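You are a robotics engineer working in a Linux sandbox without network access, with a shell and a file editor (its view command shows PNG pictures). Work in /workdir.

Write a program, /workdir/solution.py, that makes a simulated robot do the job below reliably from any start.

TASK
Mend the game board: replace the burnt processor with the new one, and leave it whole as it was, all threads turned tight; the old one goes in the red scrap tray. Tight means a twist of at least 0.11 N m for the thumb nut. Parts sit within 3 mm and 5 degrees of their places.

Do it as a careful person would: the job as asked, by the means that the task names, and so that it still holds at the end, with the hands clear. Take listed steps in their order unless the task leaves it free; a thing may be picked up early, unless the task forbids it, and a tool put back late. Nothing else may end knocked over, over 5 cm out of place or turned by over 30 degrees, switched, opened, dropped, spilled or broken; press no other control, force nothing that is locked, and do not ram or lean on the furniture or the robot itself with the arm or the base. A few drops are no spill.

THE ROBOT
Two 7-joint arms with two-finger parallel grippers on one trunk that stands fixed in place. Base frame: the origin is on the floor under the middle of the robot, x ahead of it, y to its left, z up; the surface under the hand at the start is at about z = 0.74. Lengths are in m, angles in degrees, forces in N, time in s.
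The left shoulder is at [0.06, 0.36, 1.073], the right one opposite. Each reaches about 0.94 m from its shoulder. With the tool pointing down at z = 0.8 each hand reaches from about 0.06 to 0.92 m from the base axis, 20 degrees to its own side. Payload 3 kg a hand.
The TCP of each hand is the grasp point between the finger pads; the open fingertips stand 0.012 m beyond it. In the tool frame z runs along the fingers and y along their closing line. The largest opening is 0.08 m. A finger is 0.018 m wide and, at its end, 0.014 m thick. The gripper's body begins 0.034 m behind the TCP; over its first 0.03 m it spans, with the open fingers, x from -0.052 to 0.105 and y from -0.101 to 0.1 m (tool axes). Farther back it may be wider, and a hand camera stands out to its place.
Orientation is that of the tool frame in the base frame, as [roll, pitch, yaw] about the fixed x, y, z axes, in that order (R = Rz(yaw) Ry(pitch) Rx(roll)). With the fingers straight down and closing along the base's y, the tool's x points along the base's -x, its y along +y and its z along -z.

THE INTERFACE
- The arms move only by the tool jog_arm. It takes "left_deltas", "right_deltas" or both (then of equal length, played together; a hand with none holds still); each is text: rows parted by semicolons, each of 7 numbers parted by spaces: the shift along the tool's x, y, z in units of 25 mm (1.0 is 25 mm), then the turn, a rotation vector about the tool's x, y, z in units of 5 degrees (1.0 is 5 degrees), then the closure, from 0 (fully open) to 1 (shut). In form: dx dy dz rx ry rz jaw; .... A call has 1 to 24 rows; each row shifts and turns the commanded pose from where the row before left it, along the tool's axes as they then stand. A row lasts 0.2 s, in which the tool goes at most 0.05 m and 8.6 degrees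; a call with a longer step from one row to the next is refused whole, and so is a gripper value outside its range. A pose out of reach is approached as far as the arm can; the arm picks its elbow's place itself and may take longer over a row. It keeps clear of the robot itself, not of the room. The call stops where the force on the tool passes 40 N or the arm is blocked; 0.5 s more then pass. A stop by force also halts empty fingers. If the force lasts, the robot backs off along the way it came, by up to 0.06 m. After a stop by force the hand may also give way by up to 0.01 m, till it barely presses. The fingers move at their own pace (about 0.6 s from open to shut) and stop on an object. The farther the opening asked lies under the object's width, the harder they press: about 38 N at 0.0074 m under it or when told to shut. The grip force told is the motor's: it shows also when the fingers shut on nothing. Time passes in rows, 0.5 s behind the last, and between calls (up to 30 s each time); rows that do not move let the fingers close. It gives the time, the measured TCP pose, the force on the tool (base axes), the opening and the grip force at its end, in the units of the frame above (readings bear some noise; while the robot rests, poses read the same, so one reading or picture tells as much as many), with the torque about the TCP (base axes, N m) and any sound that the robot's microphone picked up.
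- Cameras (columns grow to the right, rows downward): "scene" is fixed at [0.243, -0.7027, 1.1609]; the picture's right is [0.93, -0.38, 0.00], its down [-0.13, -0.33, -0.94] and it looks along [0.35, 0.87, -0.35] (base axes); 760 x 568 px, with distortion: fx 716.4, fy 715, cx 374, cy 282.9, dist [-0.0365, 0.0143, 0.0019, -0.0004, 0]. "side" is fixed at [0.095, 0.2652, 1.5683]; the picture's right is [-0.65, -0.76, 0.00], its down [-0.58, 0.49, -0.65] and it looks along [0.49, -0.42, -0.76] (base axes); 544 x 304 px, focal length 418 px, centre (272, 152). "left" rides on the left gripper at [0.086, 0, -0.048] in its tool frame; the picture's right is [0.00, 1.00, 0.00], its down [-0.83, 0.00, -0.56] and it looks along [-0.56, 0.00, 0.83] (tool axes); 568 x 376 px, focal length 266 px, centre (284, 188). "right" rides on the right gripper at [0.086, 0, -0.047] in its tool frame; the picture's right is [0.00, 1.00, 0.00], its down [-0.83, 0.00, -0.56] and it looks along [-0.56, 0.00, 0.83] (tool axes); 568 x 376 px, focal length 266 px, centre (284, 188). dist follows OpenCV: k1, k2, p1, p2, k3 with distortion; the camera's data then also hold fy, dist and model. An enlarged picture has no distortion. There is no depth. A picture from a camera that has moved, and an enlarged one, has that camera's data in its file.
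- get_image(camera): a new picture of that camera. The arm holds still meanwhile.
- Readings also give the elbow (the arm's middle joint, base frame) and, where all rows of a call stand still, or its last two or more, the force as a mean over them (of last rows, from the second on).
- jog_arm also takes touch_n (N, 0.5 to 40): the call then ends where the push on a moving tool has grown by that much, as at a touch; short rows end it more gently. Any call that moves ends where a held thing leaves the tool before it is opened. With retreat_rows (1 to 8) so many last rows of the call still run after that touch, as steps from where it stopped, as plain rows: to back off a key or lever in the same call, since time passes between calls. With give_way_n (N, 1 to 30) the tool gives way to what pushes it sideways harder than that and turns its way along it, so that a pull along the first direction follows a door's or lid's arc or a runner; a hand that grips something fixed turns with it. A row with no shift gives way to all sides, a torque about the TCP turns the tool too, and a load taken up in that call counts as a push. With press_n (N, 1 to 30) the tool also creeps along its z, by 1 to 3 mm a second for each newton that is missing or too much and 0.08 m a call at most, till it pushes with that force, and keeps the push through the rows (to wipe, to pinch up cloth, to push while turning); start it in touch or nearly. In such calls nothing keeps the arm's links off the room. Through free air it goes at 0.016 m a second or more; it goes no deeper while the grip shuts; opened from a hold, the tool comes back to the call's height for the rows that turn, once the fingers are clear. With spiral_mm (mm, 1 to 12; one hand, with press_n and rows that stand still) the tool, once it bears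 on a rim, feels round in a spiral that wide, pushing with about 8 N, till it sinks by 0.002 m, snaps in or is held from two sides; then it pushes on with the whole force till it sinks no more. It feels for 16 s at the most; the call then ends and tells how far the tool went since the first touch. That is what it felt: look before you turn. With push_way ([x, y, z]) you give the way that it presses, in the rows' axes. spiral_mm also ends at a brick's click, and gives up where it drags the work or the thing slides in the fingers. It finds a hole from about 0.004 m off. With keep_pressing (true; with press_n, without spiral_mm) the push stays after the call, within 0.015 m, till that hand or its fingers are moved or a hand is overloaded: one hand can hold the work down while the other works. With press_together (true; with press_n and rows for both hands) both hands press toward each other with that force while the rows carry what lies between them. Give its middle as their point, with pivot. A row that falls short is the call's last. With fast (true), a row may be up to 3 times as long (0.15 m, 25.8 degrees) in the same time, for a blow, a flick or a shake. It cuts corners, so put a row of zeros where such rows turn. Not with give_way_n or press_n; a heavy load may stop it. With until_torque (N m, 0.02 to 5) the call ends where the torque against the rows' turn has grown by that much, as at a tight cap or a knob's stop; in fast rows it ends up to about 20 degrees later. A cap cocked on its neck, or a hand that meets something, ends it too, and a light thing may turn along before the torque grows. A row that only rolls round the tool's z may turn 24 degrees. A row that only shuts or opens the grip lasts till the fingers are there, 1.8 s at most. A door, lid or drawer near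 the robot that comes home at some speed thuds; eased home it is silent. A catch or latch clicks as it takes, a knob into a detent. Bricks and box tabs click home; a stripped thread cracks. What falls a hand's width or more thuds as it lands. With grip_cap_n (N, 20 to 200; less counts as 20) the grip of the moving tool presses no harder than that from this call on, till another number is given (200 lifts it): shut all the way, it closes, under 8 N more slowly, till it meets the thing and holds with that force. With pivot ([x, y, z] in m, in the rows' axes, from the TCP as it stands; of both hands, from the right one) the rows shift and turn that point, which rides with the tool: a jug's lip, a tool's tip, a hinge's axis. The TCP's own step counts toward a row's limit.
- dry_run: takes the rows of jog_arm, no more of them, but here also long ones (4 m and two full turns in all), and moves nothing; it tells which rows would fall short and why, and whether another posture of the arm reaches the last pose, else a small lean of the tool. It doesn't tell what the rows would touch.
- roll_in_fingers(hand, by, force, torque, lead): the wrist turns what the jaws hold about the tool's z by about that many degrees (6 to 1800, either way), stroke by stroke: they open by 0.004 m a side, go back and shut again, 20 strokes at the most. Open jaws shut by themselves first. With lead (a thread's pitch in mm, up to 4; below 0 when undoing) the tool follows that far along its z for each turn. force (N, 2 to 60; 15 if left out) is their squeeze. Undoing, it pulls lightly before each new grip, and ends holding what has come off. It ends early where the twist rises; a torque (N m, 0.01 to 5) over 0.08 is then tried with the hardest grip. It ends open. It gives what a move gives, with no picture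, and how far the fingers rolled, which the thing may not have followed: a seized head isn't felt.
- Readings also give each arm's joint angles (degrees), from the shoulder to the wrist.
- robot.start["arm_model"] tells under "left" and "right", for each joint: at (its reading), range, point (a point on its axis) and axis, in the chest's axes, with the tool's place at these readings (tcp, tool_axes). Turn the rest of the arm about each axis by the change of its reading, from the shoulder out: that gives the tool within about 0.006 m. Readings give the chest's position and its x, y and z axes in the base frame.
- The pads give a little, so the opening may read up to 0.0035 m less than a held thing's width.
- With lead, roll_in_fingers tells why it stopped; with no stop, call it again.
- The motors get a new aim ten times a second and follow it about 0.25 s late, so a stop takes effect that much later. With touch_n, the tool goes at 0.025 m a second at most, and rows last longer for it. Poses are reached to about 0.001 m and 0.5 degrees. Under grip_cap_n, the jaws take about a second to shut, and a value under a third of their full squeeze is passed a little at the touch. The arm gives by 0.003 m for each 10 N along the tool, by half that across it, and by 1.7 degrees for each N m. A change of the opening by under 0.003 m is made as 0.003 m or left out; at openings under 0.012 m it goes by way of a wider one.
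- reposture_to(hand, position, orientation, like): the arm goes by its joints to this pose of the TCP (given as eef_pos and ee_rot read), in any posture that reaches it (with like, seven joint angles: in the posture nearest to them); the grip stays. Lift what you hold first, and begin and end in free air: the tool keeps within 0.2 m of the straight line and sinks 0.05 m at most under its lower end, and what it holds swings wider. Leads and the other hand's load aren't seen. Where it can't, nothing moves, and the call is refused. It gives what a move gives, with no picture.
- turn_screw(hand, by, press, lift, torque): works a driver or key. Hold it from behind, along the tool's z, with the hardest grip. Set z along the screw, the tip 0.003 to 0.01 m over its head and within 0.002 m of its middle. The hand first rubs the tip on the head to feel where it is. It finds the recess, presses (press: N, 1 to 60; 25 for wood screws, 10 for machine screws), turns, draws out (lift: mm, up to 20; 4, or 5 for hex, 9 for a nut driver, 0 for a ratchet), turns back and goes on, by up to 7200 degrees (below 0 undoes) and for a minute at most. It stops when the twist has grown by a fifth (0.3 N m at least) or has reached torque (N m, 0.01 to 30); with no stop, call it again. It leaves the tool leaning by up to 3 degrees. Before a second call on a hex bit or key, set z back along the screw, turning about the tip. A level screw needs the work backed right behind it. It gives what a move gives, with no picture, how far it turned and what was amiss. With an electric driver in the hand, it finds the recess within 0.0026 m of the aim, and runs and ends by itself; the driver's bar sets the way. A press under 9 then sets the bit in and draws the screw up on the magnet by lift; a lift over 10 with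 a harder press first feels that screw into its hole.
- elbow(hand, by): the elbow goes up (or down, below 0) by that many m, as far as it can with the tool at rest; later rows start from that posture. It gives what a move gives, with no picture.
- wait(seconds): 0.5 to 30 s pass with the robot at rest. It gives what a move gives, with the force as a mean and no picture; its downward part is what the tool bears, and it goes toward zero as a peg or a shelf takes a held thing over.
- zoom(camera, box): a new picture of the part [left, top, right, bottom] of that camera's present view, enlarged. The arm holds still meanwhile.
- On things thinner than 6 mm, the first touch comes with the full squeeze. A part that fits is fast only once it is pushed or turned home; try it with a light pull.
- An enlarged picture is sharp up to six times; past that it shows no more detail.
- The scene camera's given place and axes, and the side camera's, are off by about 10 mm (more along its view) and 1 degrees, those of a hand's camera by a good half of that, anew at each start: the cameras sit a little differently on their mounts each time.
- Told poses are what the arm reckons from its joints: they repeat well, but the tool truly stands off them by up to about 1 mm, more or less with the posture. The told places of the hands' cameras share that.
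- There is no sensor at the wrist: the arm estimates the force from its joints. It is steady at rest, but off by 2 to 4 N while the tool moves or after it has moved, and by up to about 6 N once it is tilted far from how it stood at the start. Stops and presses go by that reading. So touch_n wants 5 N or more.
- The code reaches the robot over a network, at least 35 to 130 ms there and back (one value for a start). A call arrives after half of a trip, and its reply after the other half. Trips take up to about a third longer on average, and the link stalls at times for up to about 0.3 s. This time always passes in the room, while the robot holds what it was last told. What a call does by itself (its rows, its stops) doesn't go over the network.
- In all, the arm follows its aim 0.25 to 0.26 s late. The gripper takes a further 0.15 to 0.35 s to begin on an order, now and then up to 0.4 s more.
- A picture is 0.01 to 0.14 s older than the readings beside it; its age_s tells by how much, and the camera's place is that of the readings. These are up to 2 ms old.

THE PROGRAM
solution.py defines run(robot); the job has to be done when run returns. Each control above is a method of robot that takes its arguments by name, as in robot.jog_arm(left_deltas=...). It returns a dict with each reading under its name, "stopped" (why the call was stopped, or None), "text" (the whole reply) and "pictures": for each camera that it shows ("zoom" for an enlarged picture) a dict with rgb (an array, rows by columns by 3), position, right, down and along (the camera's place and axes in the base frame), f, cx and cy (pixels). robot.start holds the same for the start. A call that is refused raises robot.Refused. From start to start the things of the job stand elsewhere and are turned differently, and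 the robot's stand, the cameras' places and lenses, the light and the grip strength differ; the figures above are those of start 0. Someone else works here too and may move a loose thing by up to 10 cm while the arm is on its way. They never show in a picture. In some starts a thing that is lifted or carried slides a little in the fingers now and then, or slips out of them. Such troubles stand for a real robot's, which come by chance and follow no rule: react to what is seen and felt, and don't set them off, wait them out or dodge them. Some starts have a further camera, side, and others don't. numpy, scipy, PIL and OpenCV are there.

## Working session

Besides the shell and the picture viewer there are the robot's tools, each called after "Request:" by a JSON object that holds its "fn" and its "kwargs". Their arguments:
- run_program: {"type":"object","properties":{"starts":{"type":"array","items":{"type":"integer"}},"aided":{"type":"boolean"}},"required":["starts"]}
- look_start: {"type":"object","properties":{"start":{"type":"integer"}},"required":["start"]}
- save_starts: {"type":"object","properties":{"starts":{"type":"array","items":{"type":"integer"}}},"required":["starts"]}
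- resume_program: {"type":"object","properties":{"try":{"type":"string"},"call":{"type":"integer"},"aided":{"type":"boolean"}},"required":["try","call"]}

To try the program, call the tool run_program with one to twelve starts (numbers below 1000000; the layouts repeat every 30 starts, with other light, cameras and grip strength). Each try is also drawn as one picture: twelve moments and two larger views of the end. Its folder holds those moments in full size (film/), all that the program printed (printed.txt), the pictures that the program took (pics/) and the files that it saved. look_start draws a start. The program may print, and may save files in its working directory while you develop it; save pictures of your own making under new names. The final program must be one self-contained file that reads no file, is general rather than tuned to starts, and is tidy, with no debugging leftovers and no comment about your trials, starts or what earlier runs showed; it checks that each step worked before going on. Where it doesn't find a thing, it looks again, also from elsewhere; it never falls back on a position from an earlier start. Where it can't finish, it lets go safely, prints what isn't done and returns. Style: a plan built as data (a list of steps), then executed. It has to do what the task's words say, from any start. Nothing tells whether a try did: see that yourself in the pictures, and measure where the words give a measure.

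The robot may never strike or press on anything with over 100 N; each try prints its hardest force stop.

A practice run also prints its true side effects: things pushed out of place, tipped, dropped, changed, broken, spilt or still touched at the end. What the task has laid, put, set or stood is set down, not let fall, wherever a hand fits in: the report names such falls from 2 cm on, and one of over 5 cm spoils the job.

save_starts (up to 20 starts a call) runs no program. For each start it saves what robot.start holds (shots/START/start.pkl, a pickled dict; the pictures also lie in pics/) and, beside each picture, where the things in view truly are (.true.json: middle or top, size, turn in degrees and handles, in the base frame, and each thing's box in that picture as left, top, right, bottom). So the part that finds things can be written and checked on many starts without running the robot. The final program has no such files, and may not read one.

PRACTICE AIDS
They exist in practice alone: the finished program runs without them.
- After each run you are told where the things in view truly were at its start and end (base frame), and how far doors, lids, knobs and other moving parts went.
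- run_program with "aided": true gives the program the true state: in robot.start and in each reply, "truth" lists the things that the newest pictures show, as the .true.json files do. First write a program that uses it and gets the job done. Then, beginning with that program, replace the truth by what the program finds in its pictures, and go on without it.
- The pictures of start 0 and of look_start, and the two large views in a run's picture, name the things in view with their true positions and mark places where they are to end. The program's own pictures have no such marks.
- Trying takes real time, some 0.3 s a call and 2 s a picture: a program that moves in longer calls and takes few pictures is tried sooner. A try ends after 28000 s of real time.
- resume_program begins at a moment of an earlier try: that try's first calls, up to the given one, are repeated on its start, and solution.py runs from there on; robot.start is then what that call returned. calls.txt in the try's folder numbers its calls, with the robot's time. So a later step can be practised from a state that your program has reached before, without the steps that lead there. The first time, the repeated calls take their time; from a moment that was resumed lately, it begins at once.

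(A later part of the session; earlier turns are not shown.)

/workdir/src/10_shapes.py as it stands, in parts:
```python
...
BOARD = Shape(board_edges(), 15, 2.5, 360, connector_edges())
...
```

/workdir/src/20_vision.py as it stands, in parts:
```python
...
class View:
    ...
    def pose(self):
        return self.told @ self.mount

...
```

Request:
{"fn": "run_program", "kwargs": {"starts": [10,25,27,18,19,22], "aided": true}}

```text
start 10: the program ran to its end; ended at 2019 s after 1520 calls; force stops 0; side effects: none; picture: runs/018_start10/film.png
truly, at the start (base frame, m): game board middle [0.496, 0.054, 0.776], turned -144.0 degrees; heat sink middle [0.512, 0.066, 0.775], turned -144.0 degrees; cooling fan middle [0.512, 0.066, 0.792], turned -144.0 degrees; fan guard middle [0.513, 0.066, 0.803], turned -144.0 degrees; new processor middle [0.605, -0.262, 0.756], turned -77.0 degrees; thumb nut middle [0.517, 0.094, 0.811], turned -144.0 degrees; thumb nut middle [0.508, 0.038, 0.811], turned -144.0 degrees; burnt processor middle [0.512, 0.066, 0.761], turned -144.0 degrees; game scrap top [0.601, 0.295, 0.744], turned -89.0 degrees; red scrap tray middle [0.601, 0.295, 0.755], turned -89.0 degrees; pink spares tray middle [0.605, -0.262, 0.755], turned -77.0 degrees; game board leaflet middle [0.875, 0.019, 0.873], turned -99.0 degrees; yellow cloth middle [0.64, 0.536, 0.756], its own corners [[0.615, 0.605, 0.741], [0.564, 0.522, 0.741], [0.694, 0.417, 0.741], [0.734, 0.595, 0.741]], 34% lying open
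truly, at the end (base frame, m): game board middle [0.497, 0.055, 0.776], turned -144.0 degrees; heat sink middle [0.513, 0.067, 0.775], turned -144.0 degrees; cooling fan middle [0.663, -0.014, 0.747], turned -114.0 degrees; fan guard middle [0.373, 0.156, 0.743], turned -144.0 degrees; new processor middle [0.513, 0.067, 0.761], turned -144.0 degrees; thumb nut middle [0.433, 0.206, 0.745], turned 103.0 degrees; thumb nut middle [0.592, -0.074, 0.745], turned 133.0 degrees; burnt processor middle [0.602, 0.297, 0.748], turned -90.0 degrees; game scrap top [0.601, 0.295, 0.744], turned -89.0 degrees; red scrap tray middle [0.601, 0.295, 0.755], turned -89.0 degrees; orange t-shirt middle [0.648, -0.48, 0.77], its own corners (two of the hem, then the upper outer ends) [[0.571, -0.46, 0.742], [0.638, -0.509, 0.745], [0.636, -0.566, 0.741], [0.593, -0.391, 0.741]], the middle of its top edge [0.746, -0.505, 0.749], 18% lying open; pink spares tray middle [0.605, -0.262, 0.755], turned -77.0 degrees; yellow cloth middle [0.64, 0.536, 0.756], its own corners [[0.615, 0.605, 0.741], [0.564, 0.522, 0.741], [0.694, 0.417, 0.741], [0.734, 0.595, 0.741]], 34% lying open; teal handheld middle [0.57, 0.71, 0.749], turned 0.0 degrees
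  trouble: the burnt processor slipped out of the hand
  trouble: the grip missed the heat sink
  trouble: the fan doesn't get there
  trouble: the fan doesn't get there
  trouble: the fan doesn't get there
  trouble: the fan doesn't get there
  trouble: the fan doesn't get there
  trouble: the fan doesn't get there
  trouble: the fan doesn't get there
  trouble: the fan doesn't get there
Not done: put on the fan; put on the fan guard; screw the first nut tight; screw the second nut tight; take the hands away
sim time 2019, calls 1520

start 25: the program ran to its end; ended at 1105 s after 684 calls; force stops 0; side effects: none; picture: runs/018_start25/film.png
truly, at the start (base frame, m): game board middle [0.488, -0.122, 0.776], turned -32.0 degrees; heat sink middle [0.471, -0.112, 0.775], turned -32.0 degrees; cooling fan middle [0.471, -0.112, 0.792], turned -32.0 degrees; fan guard middle [0.471, -0.112, 0.803], turned -32.0 degrees; new processor middle [0.605, -0.356, 0.756], turned -85.0 degrees; thumb nut middle [0.443, -0.118, 0.811], turned -32.0 degrees; thumb nut middle [0.499, -0.106, 0.811], turned -32.0 degrees; burnt processor middle [0.471, -0.112, 0.761], turned -32.0 degrees; game scrap top [0.601, 0.23, 0.744], turned -94.0 degrees; pink spares tray middle [0.605, -0.356, 0.755], turned -85.0 degrees; red scrap tray middle [0.601, 0.23, 0.755], turned -94.0 degrees; orange t-shirt middle [0.649, -0.58, 0.77], its own corners (two of the hem, then the upper outer ends) [[0.571, -0.559, 0.742], [0.638, -0.609, 0.745], [0.636, -0.665, 0.741], [0.593, -0.491, 0.741]], the middle of its top edge [0.746, -0.605, 0.749], 18% lying open; game board leaflet middle [0.857, -0.098, 0.873], turned -79.0 degrees; yellow cloth middle [0.639,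 0.437, 0.756], its own corners [[0.615, 0.505, 0.741], [0.564, 0.422, 0.741], [0.694, 0.317, 0.741], [0.734, 0.495, 0.741]], 34% lying open
truly, at the end (base frame, m): game board middle [0.491, -0.125, 0.776], turned -33.0 degrees; heat sink middle [0.474, -0.115, 0.775], turned -33.0 degrees; cooling fan middle [0.474, -0.115, 0.792], turned -33.0 degrees; fan guard middle [0.473, -0.115, 0.802], turned -33.0 degrees; new processor middle [0.474, -0.115, 0.761], turned -33.0 degrees; thumb nut middle [0.446, -0.12, 0.811], turned 135.0 degrees; thumb nut middle [0.502, -0.108, 0.811], turned -97.0 degrees; burnt processor middle [0.604, 0.229, 0.748], turned -66.0 degrees; game scrap top [0.601, 0.23, 0.744], turned -94.0 degrees; pink spares tray middle [0.605, -0.356, 0.755], turned -85.0 degrees; yellow cloth middle [0.639, 0.437, 0.756], its own corners [[0.615, 0.505, 0.741], [0.564, 0.422, 0.741], [0.694, 0.317, 0.741], [0.734, 0.495, 0.741]], 34% lying open; red scrap tray middle [0.601, 0.23, 0.755], turned -94.0 degrees; teal handheld middle [0.57, 0.61, 0.749], turned 0.0 degrees; orange t-shirt middle [0.649, -0.58, 0.77], its own corners (two of the hem, then the upper outer ends) [[0.571, -0.559, 0.742], [0.638, -0.609, 0.745], [0.636, -0.665, 0.741], [0.593, -0.491, 0.741]], the middle of its top edge [0.746, -0.605, 0.749], 18% lying open; brown mailer right inner wall middle [0.426, 0.67, 0.741], turned to 0.0 degrees (shut 90.0, open 0.0); brown mailer right wall top middle [0.426, 0.702, 0.741], turned to 0.0 degrees (shut 90.0, open 0.0)
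truly, parts that move: brown mailer right inner wall turns from 90 (shut) to 0 (open) degrees: 0 at the start, 0 to 0 on the way, 0 at the end; brown mailer right wall top turns from 90 (shut) to 0 (open) degrees: 0 at the start, 0 to 0 on the way, 0 at the end; brown mailer right outer wall turns from 90 (shut) to 0 (open) degrees: -0 at the start, -0 to -0 on the way, -0 at the end; brown mailer right front ear turns from 90 (shut) to 0 (open) degrees: -0 at the start, -0 to -0 on the way, -0 at the end
  trouble: the grip missed the burnt processor
  trouble: the grip missed the burnt processor
  trouble: the grip missed the burnt processor
  trouble: the grip missed the burnt processor
  trouble: the burnt processor slipped out of the hand
  trouble: the grip missed the heat sink
  trouble: the heat sink slipped out of the hand
  trouble: the first nut has shifted in the fingers
The board is mended.
sim time 1104, calls 684

start 27: the program ran to its end; ended at 821 s after 532 calls; force stops 0; side effects: none; picture: runs/018_start27/film.png
truly, at the start (base frame, m): game board middle [0.659, 0.109, 0.776], turned -42.0 degrees; heat sink middle [0.644, 0.123, 0.775], turned -41.0 degrees; cooling fan middle [0.644, 0.123, 0.792], turned -41.0 degrees; fan guard middle [0.644, 0.123, 0.803], turned -41.0 degrees; new processor middle [0.661, -0.209, 0.756], turned -100.0 degrees; thumb nut middle [0.616, 0.121, 0.811], turned -42.0 degrees; thumb nut middle [0.673, 0.124, 0.811], turned -42.0 degrees; burnt processor middle [0.644, 0.123, 0.761], turned -42.0 degrees; game scrap top [0.636, 0.355, 0.744], turned -83.0 degrees; red scrap tray middle [0.636, 0.355, 0.755], turned -83.0 degrees; pink spares tray middle [0.661, -0.209, 0.755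], turned -100.0 degrees; yellow cloth middle [0.689, 0.537, 0.756], its own corners [[0.665, 0.605, 0.741], [0.614, 0.522, 0.741], [0.744, 0.417, 0.741], [0.784, 0.595, 0.741]], 34% lying open
truly, at the end (base frame, m): game board middle [0.658, 0.111, 0.776], turned -42.0 degrees; heat sink middle [0.643, 0.123, 0.775], turned -42.0 degrees; cooling fan middle [0.643, 0.123, 0.792], turned -42.0 degrees; fan guard middle [0.643, 0.123, 0.802], turned -42.0 degrees; new processor middle [0.643, 0.123, 0.761], turned -42.0 degrees; thumb nut middle [0.615, 0.122, 0.811], turned 135.0 degrees; thumb nut middle [0.671, 0.126, 0.811], turned -44.0 degrees; burnt processor middle [0.638, 0.356, 0.748], turned -85.0 degrees; game scrap top [0.637, 0.355, 0.744], turned -83.0 degrees; red scrap tray middle [0.637, 0.355, 0.755], turned -83.0 degrees; orange t-shirt middle [0.699, -0.48, 0.77], its own corners (two of the hem, then the upper outer ends) [[0.621, -0.459, 0.742], [0.688, -0.509, 0.745], [0.686, -0.565, 0.741], [0.643, -0.391, 0.741]], the middle of its top edge [0.796, -0.505, 0.749], 18% lying open; yellow cloth middle [0.689, 0.537, 0.756], its own corners [[0.665, 0.605, 0.741], [0.614, 0.522, 0.741], [0.744, 0.417, 0.741], [0.784, 0.595, 0.741]], 34% lying open; pink spares tray middle [0.661, -0.209, 0.755], turned -100.0 degrees; teal handheld middle [0.62, 0.71, 0.749], turned 0.0 degrees
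truly, parts that move: brown mailer right inner wall turns from 90 (shut) to 0 (open) degrees: 0 at the start, 0 to 0 on the way, 0 at the end
The board is mended.
sim time 821, calls 532

start 18: the program ran to its end; ended at 862 s after 573 calls; force stops 0; side effects: none; picture: runs/018_start18/film.png
truly, at the start (base frame, m): game board middle [0.607, 0.041, 0.776], turned -49.0 degrees; heat sink middle [0.594, 0.056, 0.775], turned -49.0 degrees; cooling fan middle [0.593, 0.056, 0.792], turned -49.0 degrees; fan guard middle [0.593, 0.056, 0.803], turned -49.0 degrees; new processor middle [0.692, -0.216, 0.756], turned -93.0 degrees; thumb nut middle [0.565, 0.058, 0.811], turned -49.0 degrees; thumb nut middle [0.622, 0.054, 0.811], turned -49.0 degrees; burnt processor middle [0.594, 0.056, 0.761], turned -49.0 degrees; game scrap top [0.688, 0.36, 0.744], turned -104.0 degrees; pink spares tray middle [0.692, -0.216, 0.755], turned -93.0 degrees; red scrap tray middle [0.688, 0.36, 0.755], turned -104.0 degrees; orange t-shirt middle [0.748, -0.48, 0.77], its own corners (two of the hem, then the upper outer ends) [[0.671, -0.46, 0.742], [0.738, -0.509, 0.745], [0.736, -0.566, 0.741], [0.693, -0.391, 0.741]], the middle of its top edge [0.846, -0.505, 0.749], 18% lying open; game board leaflet middle [0.947, -0.062, 0.873], turned -92.0 degrees
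truly, at the end (base frame, m): game board middle [0.604, 0.041, 0.776], turned -48.0 degrees; heat sink middle [0.59, 0.055, 0.775], turned -48.0 degrees; cooling fan middle [0.59, 0.055, 0.792], turned -49.0 degrees; fan guard middle [0.591, 0.055, 0.802], turned -48.0 degrees; new processor middle [0.59, 0.055, 0.761], turned -49.0 degrees; thumb nut middle [0.562, 0.057, 0.811], turned 69.0 degrees; thumb nut middle [0.618, 0.054, 0.811], turned -139.0 degrees; burnt processor middle [0.686, 0.36, 0.748], turned -102.0 degrees; game scrap top [0.688, 0.36, 0.744], turned -104.0 degrees; red scrap tray middle [0.688, 0.36, 0.755], turned -104.0 degrees; orange t-shirt middle [0.748, -0.48, 0.77], its own corners (two of the hem, then the upper outer ends) [[0.671, -0.46, 0.742], [0.738, -0.509, 0.745], [0.736, -0.566, 0.741], [0.693, -0.391, 0.741]], the middle of its top edge [0.846, -0.505, 0.749], 18% lying open; pink spares tray middle [0.692, -0.216, 0.755], turned -93.0 degrees; yellow cloth middle [0.74, 0.536, 0.756], its own corners [[0.715, 0.605, 0.741], [0.664, 0.522, 0.741], [0.794, 0.417, 0.741], [0.834, 0.595, 0.741]], 34% lying open
truly, parts that move: brown mailer right inner wall turns from 90 (shut) to 0 (open) degrees: 0 at the start, 0 to 0 on the way, 0 at the end
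  trouble: the burnt processor slipped out of the hand
  trouble: the grip missed the fan
The board is mended.
sim time 862, calls 573

start 19: the program ran to its end; ended at 832 s after 527 calls; force stops 0; side effects: none; picture: runs/018_start19/film.png
truly, at the start (base frame, m): game board middle [0.661, -0.08, 0.776], turned -68.0 degrees; heat sink middle [0.654, -0.061, 0.775], turned -68.0 degrees; cooling fan middle [0.653, -0.061, 0.792], turned -68.0 degrees; fan guard middle [0.653, -0.061, 0.803], turned -68.0 degrees; new processor middle [0.744, -0.309, 0.756], turned -84.0 degrees; thumb nut middle [0.628, -0.05, 0.811], turned -68.0 degrees; thumb nut middle [0.68, -0.073, 0.811], turned -68.0 degrees; burnt processor middle [0.654, -0.061, 0.761], turned -68.0 degrees; game scrap top [0.771, 0.215, 0.744], turned -81.0 degrees; pink spares tray middle [0.744, -0.309, 0.755], turned -84.0 degrees; red scrap tray middle [0.771, 0.215, 0.755], turned -81.0 degrees
truly, at the end (base frame, m): game board middle [0.66, -0.08, 0.776], turned -68.0 degrees; heat sink middle [0.653, -0.062, 0.775], turned -68.0 degrees; cooling fan middle [0.653, -0.062, 0.792], turned -69.0 degrees; fan guard middle [0.653, -0.062, 0.802], turned -69.0 degrees; new processor middle [0.653, -0.062, 0.761], turned -68.0 degrees; thumb nut middle [0.627, -0.051, 0.811], turned 136.0 degrees; thumb nut middle [0.679, -0.073, 0.811], turned 70.0 degrees; burnt processor middle [0.773, 0.214, 0.748], turned -79.0 degrees; game scrap top [0.771, 0.215, 0.744], turned -81.0 degrees; pink spares tray middle [0.744, -0.309, 0.755], turned -84.0 degrees; teal handheld middle [0.72, 0.61, 0.749], turned 0.0 degrees; yellow cloth middle [0.789, 0.437, 0.756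], its own corners [[0.765, 0.505, 0.741], [0.714, 0.422, 0.741], [0.844, 0.317, 0.741], [0.884, 0.495, 0.741]], 34% lying open
truly, parts that move: brown mailer right inner wall turns from 90 (shut) to 0 (open) degrees: 0 at the start, 0 to 0 on the way, 0 at the end
The board is mended.
sim time 832, calls 527

start 22: the program ran to its end; ended at 862 s after 539 calls; force stops 0; side effects: none; picture: runs/018_start22/film.png
truly, at the start (base frame, m): game board middle [0.588, -0.091, 0.776], turned -101.0 degrees; heat sink middle [0.592, -0.071, 0.775], turned -101.0 degrees; cooling fan middle [0.592, -0.071, 0.792], turned -101.0 degrees; fan guard middle [0.592, -0.071, 0.803], turned -101.0 degrees; new processor middle [0.604, -0.291, 0.756], turned -87.0 degrees; thumb nut middle [0.577, -0.048, 0.811], turned -101.0 degrees; thumb nut middle [0.608, -0.095, 0.811], turned -101.0 degrees; game scrap top [0.595, 0.192, 0.744], turned -74.0 degrees; pink spares tray middle [0.604, -0.291, 0.755], turned -87.0 degrees; game board leaflet middle [0.868, -0.165, 0.873], turned -82.0 degrees; red scrap tray middle [0.595, 0.192, 0.755], turned -74.0 degrees; orange t-shirt middle [0.648, -0.58, 0.77], its own corners (two of the hem, then the upper outer ends) [[0.571, -0.56, 0.742], [0.638, -0.609, 0.745], [0.636, -0.666, 0.741], [0.593, -0.491, 0.741]], the middle of its top edge [0.746, -0.605, 0.749], 18% lying open; yellow cloth middle [0.64, 0.436, 0.756], its own corners [[0.615, 0.505, 0.741], [0.564, 0.422, 0.741], [0.694, 0.317, 0.741], [0.734, 0.495, 0.741]], 34% lying open
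truly, at the end (base frame, m): game board middle [0.588, -0.092, 0.776], turned -101.0 degrees; heat sink middle [0.591, -0.073, 0.774], turned -102.0 degrees; cooling fan middle [0.592, -0.072, 0.792], turned -101.0 degrees; fan guard middle [0.591, -0.072, 0.802], turned -101.0 degrees; new processor middle [0.591, -0.072, 0.761], turned -101.0 degrees; thumb nut middle [0.576, -0.049, 0.811], turned -16.0 degrees; thumb nut middle [0.608, -0.096, 0.811], turned 174.0 degrees; burnt processor middle [0.596, 0.191, 0.748], turned -71.0 degrees; game scrap top [0.595, 0.192, 0.744], turned -74.0 degrees; yellow cloth middle [0.64, 0.436, 0.756], its own corners [[0.615, 0.505, 0.741], [0.564, 0.422, 0.741], [0.694, 0.317, 0.741], [0.734, 0.495, 0.741]], 34% lying open; pink spares tray middle [0.604, -0.291, 0.755], turned -87.0 degrees; teal handheld middle [0.57, 0.61, 0.749], turned 0.0 degrees; orange t-shirt middle [0.648, -0.58, 0.77], its own corners (two of the hem, then the upper outer ends) [[0.571, -0.56, 0.742], [0.638, -0.609, 0.745], [0.636, -0.666, 0.741], [0.593, -0.491, 0.741]], the middle of its top edge [0.746, -0.605, 0.749], 18% lying open; red scrap tray middle [0.595, 0.192, 0.755], turned -74.0 degrees; brown mailer right inner wall middle [0.426, 0.669, 0.741], turned to 0.0 degrees (shut 90.0, open 0.0); brown mailer right wall top middle [0.426, 0.702, 0.741], turned to 0.0 degrees (shut 90.0, open 0.0)
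truly, parts that move: brown mailer right inner wall turns from 90 (shut) to 0 (open) degrees: 0 at the start, 0 to 0 on the way, 0 at the end; brown mailer right wall top turns from 90 (shut) to 0 (open) degrees: 0 at the start, 0 to 0 on the way, 0 at the end; brown mailer right outer wall turns from 90 (shut) to 0 (open) degrees: -0 at the start, -0 to -0 on the way, -0 at the end; brown mailer right front ear turns from 90 (shut) to 0 (open) degrees: -0 at the start, -0 to -0 on the way, -0 at the end
  trouble: the grip missed the heat sink
The board is mended.
sim time 862, calls 539
```

```bash
cd /workdir; cp -r src dev/src_018; cat > dev/lg.sh <<'E'
#!/bin/sh
# lg.sh run from_time to_time [width] : compact log
awk -v a=$2 -v b=$3 '$1+0>=a && $1+0<=b' /workdir/runs/$1/log.txt | grep -v "TRUTH \(game\|yellow\|orange\|pink\|red\|teal\|brown\|large\|button\)\|fit BOARD\|track_board\|find BOARD\|see_board\| feel \| settle \|rise_of\|   text: " | sed 's/   */  /g; s/the commanded pose.*//; s/{.touch_n.: /{t/; s/{.grip_cap_n.: 28}/cap/; s/jog_ //; s/\[0\.0.*\]$//; s/ M-*0\.[0-9]*//' | cut -c1-${4:-150}
E
chmod +x dev/lg.sh; grep -n "bring fan seat" runs/018_start10/log.txt | head -3; t=$(grep "bring fan seat" runs/018_start10/log.txt | head -1 | awk '{print int($1)}'); dev/lg.sh 018_start10 $t $((t+45)) | grep -v "  \. " | head -40; grep "missed\|slipped" runs/018_start25/log.txt | grep "bring" | cut -c1-100
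```

```text
989: 579.5  401 bring fan seat
1335: 753.9  535 bring fan seat
1683: 929.0  670 bring fan seat
 579.5  400  TRUTH heat sink1 [513, 67, 775] yaw -54 tilt 0
 579.5  400  board (512.8 66.9 740.5 y-54.0 t0.0)
 579.5  400  examine right view400 <heat sink seat> (512.8 66.9 765.5 y-54.0 t0.0) 
 579.5  401  fit SINK [view401] (512.8 66.9 765.5 y-54.0 t0.0) => (512.8 66.9 764.8 y-54.1 t0.2) 0.95
 579.5  401  examine => (512.8 66.9 764.8 y-54.1 t0.2)
 579.5  401  see_seated => True
 579.5  401  located <heat sink seat> (512.8 66.9 765.5 y-54.1 t0.0)
 579.5  401 bring fan seat
 579.5  401  locate right <fan mat>
 579.5  401  see_standing right <fan mat>
 582.7  404  spot right view404 <fan mat> 0.7400
 582.7  404  find FAN view404 [ 0.663 -0.014] 0.1300 0.7400 => [[(662.8 -13.9 740.0 y155.7 t0.0) 0.8982]] cpu0.2
 582.7  404  examine right view404 <fan mat> (662.8 -13.9 740.0 y155.7 t0.0) 
 582.7  405  fit FAN [view405] (662.8 -13.9 740.0 y155.7 t0.0) => (662.8 -13.9 740.1 y155.8 t0.1) 0.93
 582.7  405  examine => (662.8 -13.9 740.1 y155.8 t0.1)
 582.7  405  spot => (662.8 -13.9 740.1 y-24.2 t0.0)
 582.7  405  see_standing => True
 582.7  405  located <fan mat> (662.8 -13.9 740.1 y-24.2 t0.0)
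 582.7  405  pick right <fan mat> seat
 582.7  405  plan_grasp right <fan mat> seat
 582.7  405  choose right <fan mat> [[1.0340 (662.8 -13.9 756.1 y-24.2 t0.0) 0.0640] [1.6340 (662.8 -13.9 756. => [(662.8 -13.9 756.1 y-24.2 t0.0) 0.0
 582.7  405  plan_grasp => [(662.8 -13.9 756.1 y-24.2 t0.0) 0.0640]
 591.0  410  settled [-0.31 -0.16 -0.05] yaw -0.03 tilt 0.10
 592.7  411  lift right <fan mat> (0.3 0.0 -16.1 y0.0 t0.0)
 594.5  412  hold (0.3 0.0 -16.1 y0.0 t0.0)
 594.5  412  park right <fan hand>
 594.5  412  free_spot <fan hand> 0.0700 => (662.5 -13.8 740.0 y-54.0 t0.0) cpu0.0
 594.5  412  set_down right <fan hand> (662.5 -13.8 740.0 y-54.0 t0.0) mat 0.0000
 594.5  412  choose right <fan hand> [[1.0000 (662.5 -13.8 756.1 y126.0 t0.0) 0.0640] [0.8333 (662.5 -13.8 756 => [(662.5 -13.8 756.1 y-24.0 t0.0) 0.0
 598.5  415  release right <fan hand> mat
 600.8  417  locate right <fan mat>
 600.8  417  see_standing right <fan mat>
 603.9  421  TRUTH cooling fan1 [661, -14, 747] yaw -24 tilt 0
 603.9  421  spot right view421 <fan mat> 0.7400
 603.9  421  find FAN view421 [ 0.662 -0.014] 0.1300 0.7400 => [[(661.8 -14.1 740.0 y155.5 t0.0) 0.8982]] cpu0.3
 603.9  421  examine right view421 <fan mat> (661.8 -14.1 740.0 y155.5 t0.0) 
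 603.9  422  fit FAN [view422] (661.8 -14.1 740.0 y155.5 t0.0) => (661.7 -14.1 740.4 y155.7 t0.1) 0.93
 603.9  422  examine => (661.7 -14.1 740.4 y155.7 t0.1)
 603.9  422  spot => (661.7 -14.1 740.4 y-24.3 t0.0)
 603.9  422  see_standing => True
 415.0  240 !! bring Trouble the grip missed the burnt processor
 435.9  254 !! bring Trouble the grip missed the burnt processor
 456.1  268 !! bring Trouble the grip missed the burnt processor
 474.8  279 !! bring Trouble the grip missed the burnt processor
 495.3  293 !! bring Trouble the burnt processor slipped out of the hand
 627.0  387 !! bring Trouble the grip missed the heat sink
 676.0  419 !! bring Trouble the heat sink slipped out of the hand
```

```bash
cd /workdir && dev/lg.sh 018_start25 398 437 130 | grep -v "examine\|see_seated\|locate \|plan_grasp" | head -48
```

```text
 400.0  227  . l n13  -> [469.8, -110.2, 873.9] w80.0 g0 F[0.4, -0.7, 2.2] j7 78 
 400.8  228  . l n1  -> [470.1, -110.1, 874.3] w80.0 g0 F[0.7, -1.1, 2.3] j7 78 
 400.8  229  board (469.9 -110.4 740.7 y57.6 t0.0)
 400.8  230  fit PROCESSOR [view230] (469.9 -110.4 757.7 y57.6 t0.0) => (469.6 -110.4 758.2 y57.6 t0.8) 0.88
 400.8  230  located <burnt processor seat> (469.6 -110.4 757.7 y57.6 t0.0)
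 400.8  230  pick left <burnt processor seat> scrap
 403.8  231  . l n9  -> [471.0, -110.2, 838.4] w40.0 g0 F[0.8, -0.9, 1.8] j7 -51 
 407.2  232  . l n14 {t6} -> [470.4, -109.9, 773.3] w40.0 g0 F[0.1, 0.7, 0.9] j7 -49 
 408.0  233  . l n1  -> [470.2, -109.7, 772.4] w40.0 g0 F[0.5, 0.4, 1.8] j7 -49 
 408.9  234  . l n1  -> [470.5, -109.8, 773.7] w40.0 g0 F[-0.2, 0.3, 1.4] j7 -49 
 409.7  235  . l n1  -> [470.2, -110.7, 773.5] w40.0 g0 F[-0.5, 0.4, 1.9] j7 -49 
 410.5  236  . l n1  -> [470.3, -110.6, 773.6] w40.0 g0 F[-0.5, 0.5, 2.0] j7 -49 
 411.3  237  . l n1  -> [470.3, -110.6, 773.6] w40.0 g0 F[-0.5, 0.5, 2.0] j7 -49 
 412.1  238  . l n1  -> [469.1, -110.2, 772.6] w40.0 g0 F[-0.1, 0.2, 2.1] j7 -48 
 413.0  239  . l n1  -> [469.2, -110.2, 773.9] w40.0 g0 F[0.4, 0.8, 2.0] j7 -48 
 413.0  239  settled [-0.43  0.19  0.43] yaw -0.07 tilt 0.30
 415.0  240  . l n1 cap -> [469.1, -110.3, 773.9] w0.0 g7 F[-0.1, 1.1, 4.7] j7 -48 
 415.0  240  !! pick Trouble the grip missed the burnt processor
 415.0  240 !! bring Trouble the grip missed the burnt processor
 415.0  240 recover 
 416.2  241  . l n1  -> [469.1, -110.3, 773.9] w12.0 g0 F[0.5, 0.2, 2.3] j7 -48 
 420.0  242  . l n16 {t15} -> [469.7, -109.8, 839.1] w12.0 g0 F[0.2, -1.7, 1.4] j7 -52 
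 420.0  242 bring burnt processor scrap
 421.0  243  . l n2  -> [469.1, -111.0, 875.9] w12.0 g0 F[-1.5, 0.2, 3.1] j7 -53 
 423.3  244  . l n8  -> [471.1, -110.0, 875.4] w12.0 g0 F[-1.1, -0.1, 1.6] j7 78 
 424.1  245  . l n1  -> [471.2, -109.9, 875.4] w12.0 g0 F[-1.2, -0.2, 1.6] j7 78 
 424.1  246  TRUTH burnt processor1 [471, -112, 761] yaw 59 tilt 0
 424.1  246  board (470.2 -110.4 740.8 y57.6 t0.0)
 424.1  247  fit PROCESSOR [view247] (470.2 -110.4 757.8 y57.6 t0.0) => (469.8 -110.3 758.2 y58.6 t0.7) 0.90
 424.1  247  located <burnt processor seat> (469.8 -110.3 757.8 y58.6 t0.0)
 424.1  247  pick left <burnt processor seat> scrap
 426.9  248  . l n8  -> [470.4, -110.5, 838.5] w40.0 g0 F[-0.8, -1.4, 2.3] j7 -51 
 430.4  249  . l n14 {t6} -> [470.8, -110.0, 773.6] w40.0 g0 F[0.6, -0.5, 5.2] j7 -47 
 431.2  250  . l n1  -> [470.8, -110.3, 772.7] w40.0 g0 F[0.0, -1.1, 5.5] j7 -47 
 432.0  251  . l n1  -> [470.9, -110.0, 773.9] w40.0 g0 F[-0.5, -1.2, 5.3] j7 -47 
 432.8  252  . l n1  -> [469.9, -109.6, 773.6] w40.0 g0 F[-0.1, -0.9, 4.8] j7 -47 
 433.7  253  . l n1  -> [469.4, -110.3, 773.8] w40.0 g0 F[-0.4, -0.6, 4.3] j7 -47 
 433.7  253  settled [-0.38  0.04  0.24] yaw 0.00 tilt 0.28
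 435.9  254  . l n1 cap -> [470.3, -110.2, 773.8] w0.0 g31 F[-1.2, -1.3, 6.6] j7 -47 
 435.9  254  !! pick Trouble the grip missed the burnt processor
 435.9  254 !! bring Trouble the grip missed the burnt processor
 435.9  254 recover 
 436.9  255  . l n1  -> [470.3, -110.1, 773.8] w12.0 g0 F[-0.3, -2.1, 2.9] j7 -47 
```

```bash
cd /workdir; ls; wc -l src/*
```

```text
__pycache__
build.sh
dev
pics
runs
shots
solution.py
src
start0
summ.py
   92 src/00_head.py
  181 src/10_shapes.py
  287 src/20_vision.py
   52 src/25_boxes.py
  221 src/30_arm.py
  116 src/35_parts.py
  287 src/40_bench.py
  341 src/45_job.py
   54 src/50_plan.py
 1631 total
```

```bash
cd /workdir; cat src/00_head.py src/10_shapes.py
```

```text
"""Replace the burnt processor of the game board and put the cooler back on.

The hand cameras find every part by fitting a model of its edges.  PLAN, near
the end of the file, lists the steps of the job; run() carries them out.
"""
import copy
import heapq
import itertools
import math
from dataclasses import dataclass, field

import cv2
import numpy as np
from scipy import fft
from scipy.spatial.transform import Rotation

MM = 0.001
TABLE_Z = 0.74
UP = np.array([0.0, 0.0, 1.0])


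class Trouble(Exception):
    """A step did not work out."""


# --------------------------------------------------------------------------
# Poses: 4 x 4 matrices, in metres
# --------------------------------------------------------------------------

def pose_at(x=0.0, y=0.0, z=0.0, yaw=0.0):
    c, s = math.cos(math.radians(yaw)), math.sin(math.radians(yaw))
    return np.array([[c, -s, 0, x], [s, c, 0, y], [0, 0, 1, z], [0, 0, 0, 1.0]])


def pose_of(shift, turn):
    """The pose made of a shift and a rotation vector."""
    pose = np.eye(4)
    pose[:3, :3] = Rotation.from_rotvec(turn).as_matrix()
    pose[:3, 3] = shift
    return pose


def twist_of(pose):
    """Shift and rotation vector of a pose, as six numbers."""
    return np.r_[pose[:3, 3], Rotation.from_matrix(pose[:3, :3]).as_rotvec()]


def between(first, second):
    """The second pose in the frame of the first."""
    return np.linalg.inv(first) @ second


def apply(pose, points):
    return np.asarray(points, float) @ pose[:3, :3].T + pose[:3, 3]


def unit(vectors):
    return vectors / (np.linalg.norm(vectors, axis=-1, keepdims=True) + 1e-12)


def pitched(degrees):
    return pose_of(0, (0, math.radians(degrees), 0))


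def raised(pose, height):
    return pose_at(z=height) @ pose


def at_height(pose, z):
    return raised(pose, z - pose[2, 3])


def yaw_of(pose):
    return math.degrees(math.atan2(pose[1, 0] - pose[0, 1], pose[0, 0] + pose[1, 1]))


def tilt_of(pose):
    return math.degrees(math.acos(min(1.0, max(-1.0, pose[2, 2]))))


def upright(pose):
    return pose_at(*pose[:3, 3], yaw_of(pose))


def wrapped(angle, period=360.0):
    return (angle + period / 2) % period - period / 2


def apart(first, second):
    """Level distance between two poses."""
    return math.hypot(*(first[:2, 3] - second[:2, 3]))



# --------------------------------------------------------------------------
# Models of the parts, in millimetres, with z = 0 at the foot.  An edge point
# is its place, the normals of the two faces that meet there, its tone and
# when it shows.
# --------------------------------------------------------------------------

# Tones: what the inside of an edge has more of than the outside.
LIGHT = np.array([0.58, 0.58, 0.58])
DARK = -LIGHT
GOLD = np.array([0.62, 0.15, -0.77])
BLUE = np.array([0.10, 0.45, 0.89])
RED = np.array([0.72, -0.56, -0.41])
GREEN = np.array([-0.55, 0.80, -0.25])
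GREY = -GREEN
ANY = np.zeros(3)

# An edge shows when the camera sees its first face alone, its second face alone, or both.
FIRST, SECOND, BOTH = 1, 2, 4


def square(dx, dy, x=0.0, y=0.0):
    return [(x + i * dx / 2, y + j * dy / 2) for i, j in ((-1, -1), (1, -1), (1, 1), (-1, 1))]


def cut_square(half, cut):
    return [(cut - half, -half), (half, -half), (half, half), (-half, half), (-half, cut - half)]


def ring(radius, gap, x=0.0, y=0.0):
    count = 4 * max(3, round(math.pi * radius / gap / 2))
    radius /= math.cos(math.pi / count)
    return [(x + radius * math.cos(a), y + radius * math.sin(a)) for a in np.arange(count) * 2 * math.pi / count]


def outward(start, end):
    run = np.subtract(end, start)
    return np.array([run[1], -run[0], 0]) / np.linalg.norm(run)


def spread(start, end, gap):
    count = max(1, round(math.dist(start, end) / gap))
    return [np.add(start, np.subtract(end, start) * (i + 0.5) / count) for i in range(count)]


def line(start, end, z, tone, gap, when=FIRST | BOTH):
    """An edge of a face that looks up, with the inside on its left."""
    return [(*point, z, 0, 0, 1, *outward(start, end), *tone, when) for point in spread(start, end, gap)]


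def outline(corners, z, tone, gap=3, when=FIRST | BOTH):
    return [point for start, end in zip(corners, corners[1:] + corners[:1])
            for point in line(start, end, z, tone, gap, when)]


def underside(edges):
    return [(*point[:5], -1, *point[6:]) for point in edges]


def sides(corners, foot, top, tone, gap=3):
    """The silhouette that the upright faces of a prism make."""
    edges = outline(corners, top, tone, gap, SECOND) + underside(outline(corners, foot, tone, gap, SECOND))
    for i, corner in enumerate(corners):
        faces = (*outward(corners[i - 1], corner), *outward(corner, corners[(i + 1) % len(corners)]))
        edges += [(*corner, *z, *faces, *tone, FIRST | SECOND) for z in spread([foot], [top], gap)]
    return edges


def block(corners, foot, top, tone, gap):
    """The silhouette of a block of one colour."""
    faces = outline(corners, top, tone, gap, FIRST) + underside(outline(corners, foot, tone, gap, FIRST))
    return faces + sides(corners, foot, top, tone, gap)


class Shape:
    """Edge points of a thing.  Its face, at that height, is searched for on a grid of cells."""

    def __init__(self, edges, face, cell, period, fine=()):
        self.fine = np.arange(len(edges) + len(fine)) >= len(edges)
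        edges = np.array([*edges, *fine], float)
        self.points, self.first, self.second = edges[:, :3] * MM, edges[:, 3:6], edges[:, 6:9]
        self.tones, self.when = edges[:, 9:12], edges[:, 12].astype(int)
        self.tangents = np.cross(self.first, self.second)
        self.radius = np.hypot(*self.points[:, :2].T).max()
        self.height = self.points[:, 2].max()
        self.face, self.cell, self.period = face * MM, cell * MM, period
        self.usual = self.seen_from((-0.1, -0.03, 0.2), np.eye(4))[2].sum()

    def seen_from(self, eye, pose):
        """The edge points that show, a short step along each with the inside on its left, and their worth."""
        sight = unit(apply(np.linalg.inv(pose), eye) - self.points)
        first, second = ((normals * sight).sum(1) for normals in (self.first, self.second))
        shown = np.flatnonzero(self.when & np.array([0, FIRST, SECOND, BOTH])[(first > 0) + 2 * (second > 0)])
        steps = np.where(first[:, None] > 0, MM, -MM) * self.tangents @ pose[:3, :3].T
        worth = np.clip(np.where(first > 0, first, second) / 0.6, 0.1, 1) * ~self.fine
        return shown, steps[shown], worth[shown]

    def middle(self, pose):
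        return apply(pose, (0, 0, self.height / 2))


STUDS = ((-20, 20), (20, -20))
FRAME = [(x + 3.5 * math.cos(a), y + 3.5 * math.sin(a))
         for i, (x, y) in enumerate(square(43, 43)) for a in np.radians(180 + 90 * i + np.array([0, 45, 90]))]


def stud_holes(z):
    return [point for x, y in STUDS for point in outline(ring(2.75, 1, x, y), z, DARK)]


def board_edges():
    edges = outline(square(135.8, 212.3, 0, -20), 14, GREEN, 4) + outline(square(9.7, 96.1, -63.2, -19.4), 14, GOLD, 2.2)
    chips = [(15.2, 34.4, x, -82.2) for x in (-24, -2, 20, 42)]
    chips += [(23.6, 14.3, -22, 64), (29.6, 14.3, 20, 64), (10.4, 25.6, -46, 0), (10.4, 21.6, 48, -2)]
    for chip in chips:
        edges += outline(square(*chip), 15.2, GREY)
    for x, y in square(124, 200, 0, -20):
        edges += outline(ring(2.65, 1.5, x, y), 15.5, LIGHT)
    return edges + block(square(9, 30, -48, -86), 14, 23, LIGHT, 3)


def connector_edges():
    return [point for y in -66.22 + 4.46 * np.arange(22)
            for point in line((-67, y - 1.2), (-59, y - 1.2), 14, GOLD, 4)
            + line((-59, y + 1.2), (-67, y + 1.2), 14, GOLD, 4)]


def guard_edges():
    def face(z, rings_z):
        rings = outline(ring(22.5, 2), z, DARK)
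        for outer, inner in ((17.65, 15.8), (11.7, 9.85), (5.7, 3.85)):
            rings += outline(ring(outer, 2), rings_z, LIGHT) + outline(ring(inner, 2), rings_z, DARK)
        rings = [point for point in rings if min(map(abs, point[:2])) > 1.6]
        return outline(FRAME, z, LIGHT, 2) + rings + stud_holes(z)

    return face(6, 6) + underside(face(0, 4.5))


def fan_edges():
    top = outline(FRAME, 15, ANY, 2) + outline(ring(23.4, 2), 15, DARK) + outline(ring(9.55, 0.5), 14.5, 0.2 * LIGHT)
    below = outline(FRAME, 0, ANY, 2) + outline(ring(23.4, 2), 0, ANY) + outline(ring(8.6, 1.5), 0, ANY)
    return top + stud_holes(15) + underside(below + stud_holes(0)) + sides(FRAME, 0, 15, DARK, 2)


def sink_edges():
    edges = underside(outline(square(50, 50), 0, ANY, 4, SECOND) + outline(square(50, 50), 0, BLUE, 2) + stud_holes(0))
    for i in range(11):
        x, low, high = 4.85 * (i - 5), -16 if i > 8 else -25, 16 if i < 2 else 25
        edges += line((x + 0.75, low), (x + 0.75, high), 20, BLUE if i < 10 else ANY, 5)
        edges += line((x - 0.75, high), (x - 0.75, low), 20, BLUE if i > 0 else ANY, 5)
        edges += 4 * line((x - 0.5, low), (x + 0.5, low), 20, ANY, 1)
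        edges += 4 * line((x + 0.5, high), (x - 0.5, high), 20, ANY, 1)
    fins = [(-25, -25), (15.3, -25), (25, -16), (25, 25), (-15.3, 25), (-25, 16)]
    return edges + [point for point in sides(fins, 0, 20, ANY) if point[2] > 0]


def processor_edges():
    lid, base = cut_square(13.5, 5.7), cut_square(15, 6.2)
    return (outline(lid, 8, ANY, 1.5) + outline([(-12, -7.4), (-7.4, -12), (-4.2, -4.2)], 8, GOLD, 0.6)
            + underside(outline(base, 0, DARK, 4, SECOND) + outline(base, 0, ANY, 1.5)) + outline(lid, 8, ANY, 4, SECOND))


def nut_edges():
    collar = outline(ring(2.3, 0.4), 0, DARK) + outline(ring(4.2, 1), 0, ANY)
    return outline(ring(2.3, 0.4), 11, DARK) + block(ring(8.6, 1.2), 3, 10.6, GOLD, 1.2) + underside(collar)


def tray_edges():
    walls = [point for point in block(square(96, 100), 0, 16, RED, 4)
             if point[0] < 47.9 or abs(point[1]) > 36 or point[2] < 16]
    return walls + line((48, -35), (48, 35), 30, RED, 4, FIRST)


BOARD = Shape(board_edges(), 15, 2.5, 360, connector_edges())
GUARD = Shape(guard_edges(), 6, 1, 180)
FAN = Shape(fan_edges(), 15, 1, 180)
SINK = Shape(sink_edges(), 20, 1, 180)
PROCESSOR = Shape(processor_edges(), 8, 0.8, 360)
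NUT = Shape(nut_edges(), 11, 0.7, 0)
TRAY = Shape(tray_edges(), 8, 3, 360)
```

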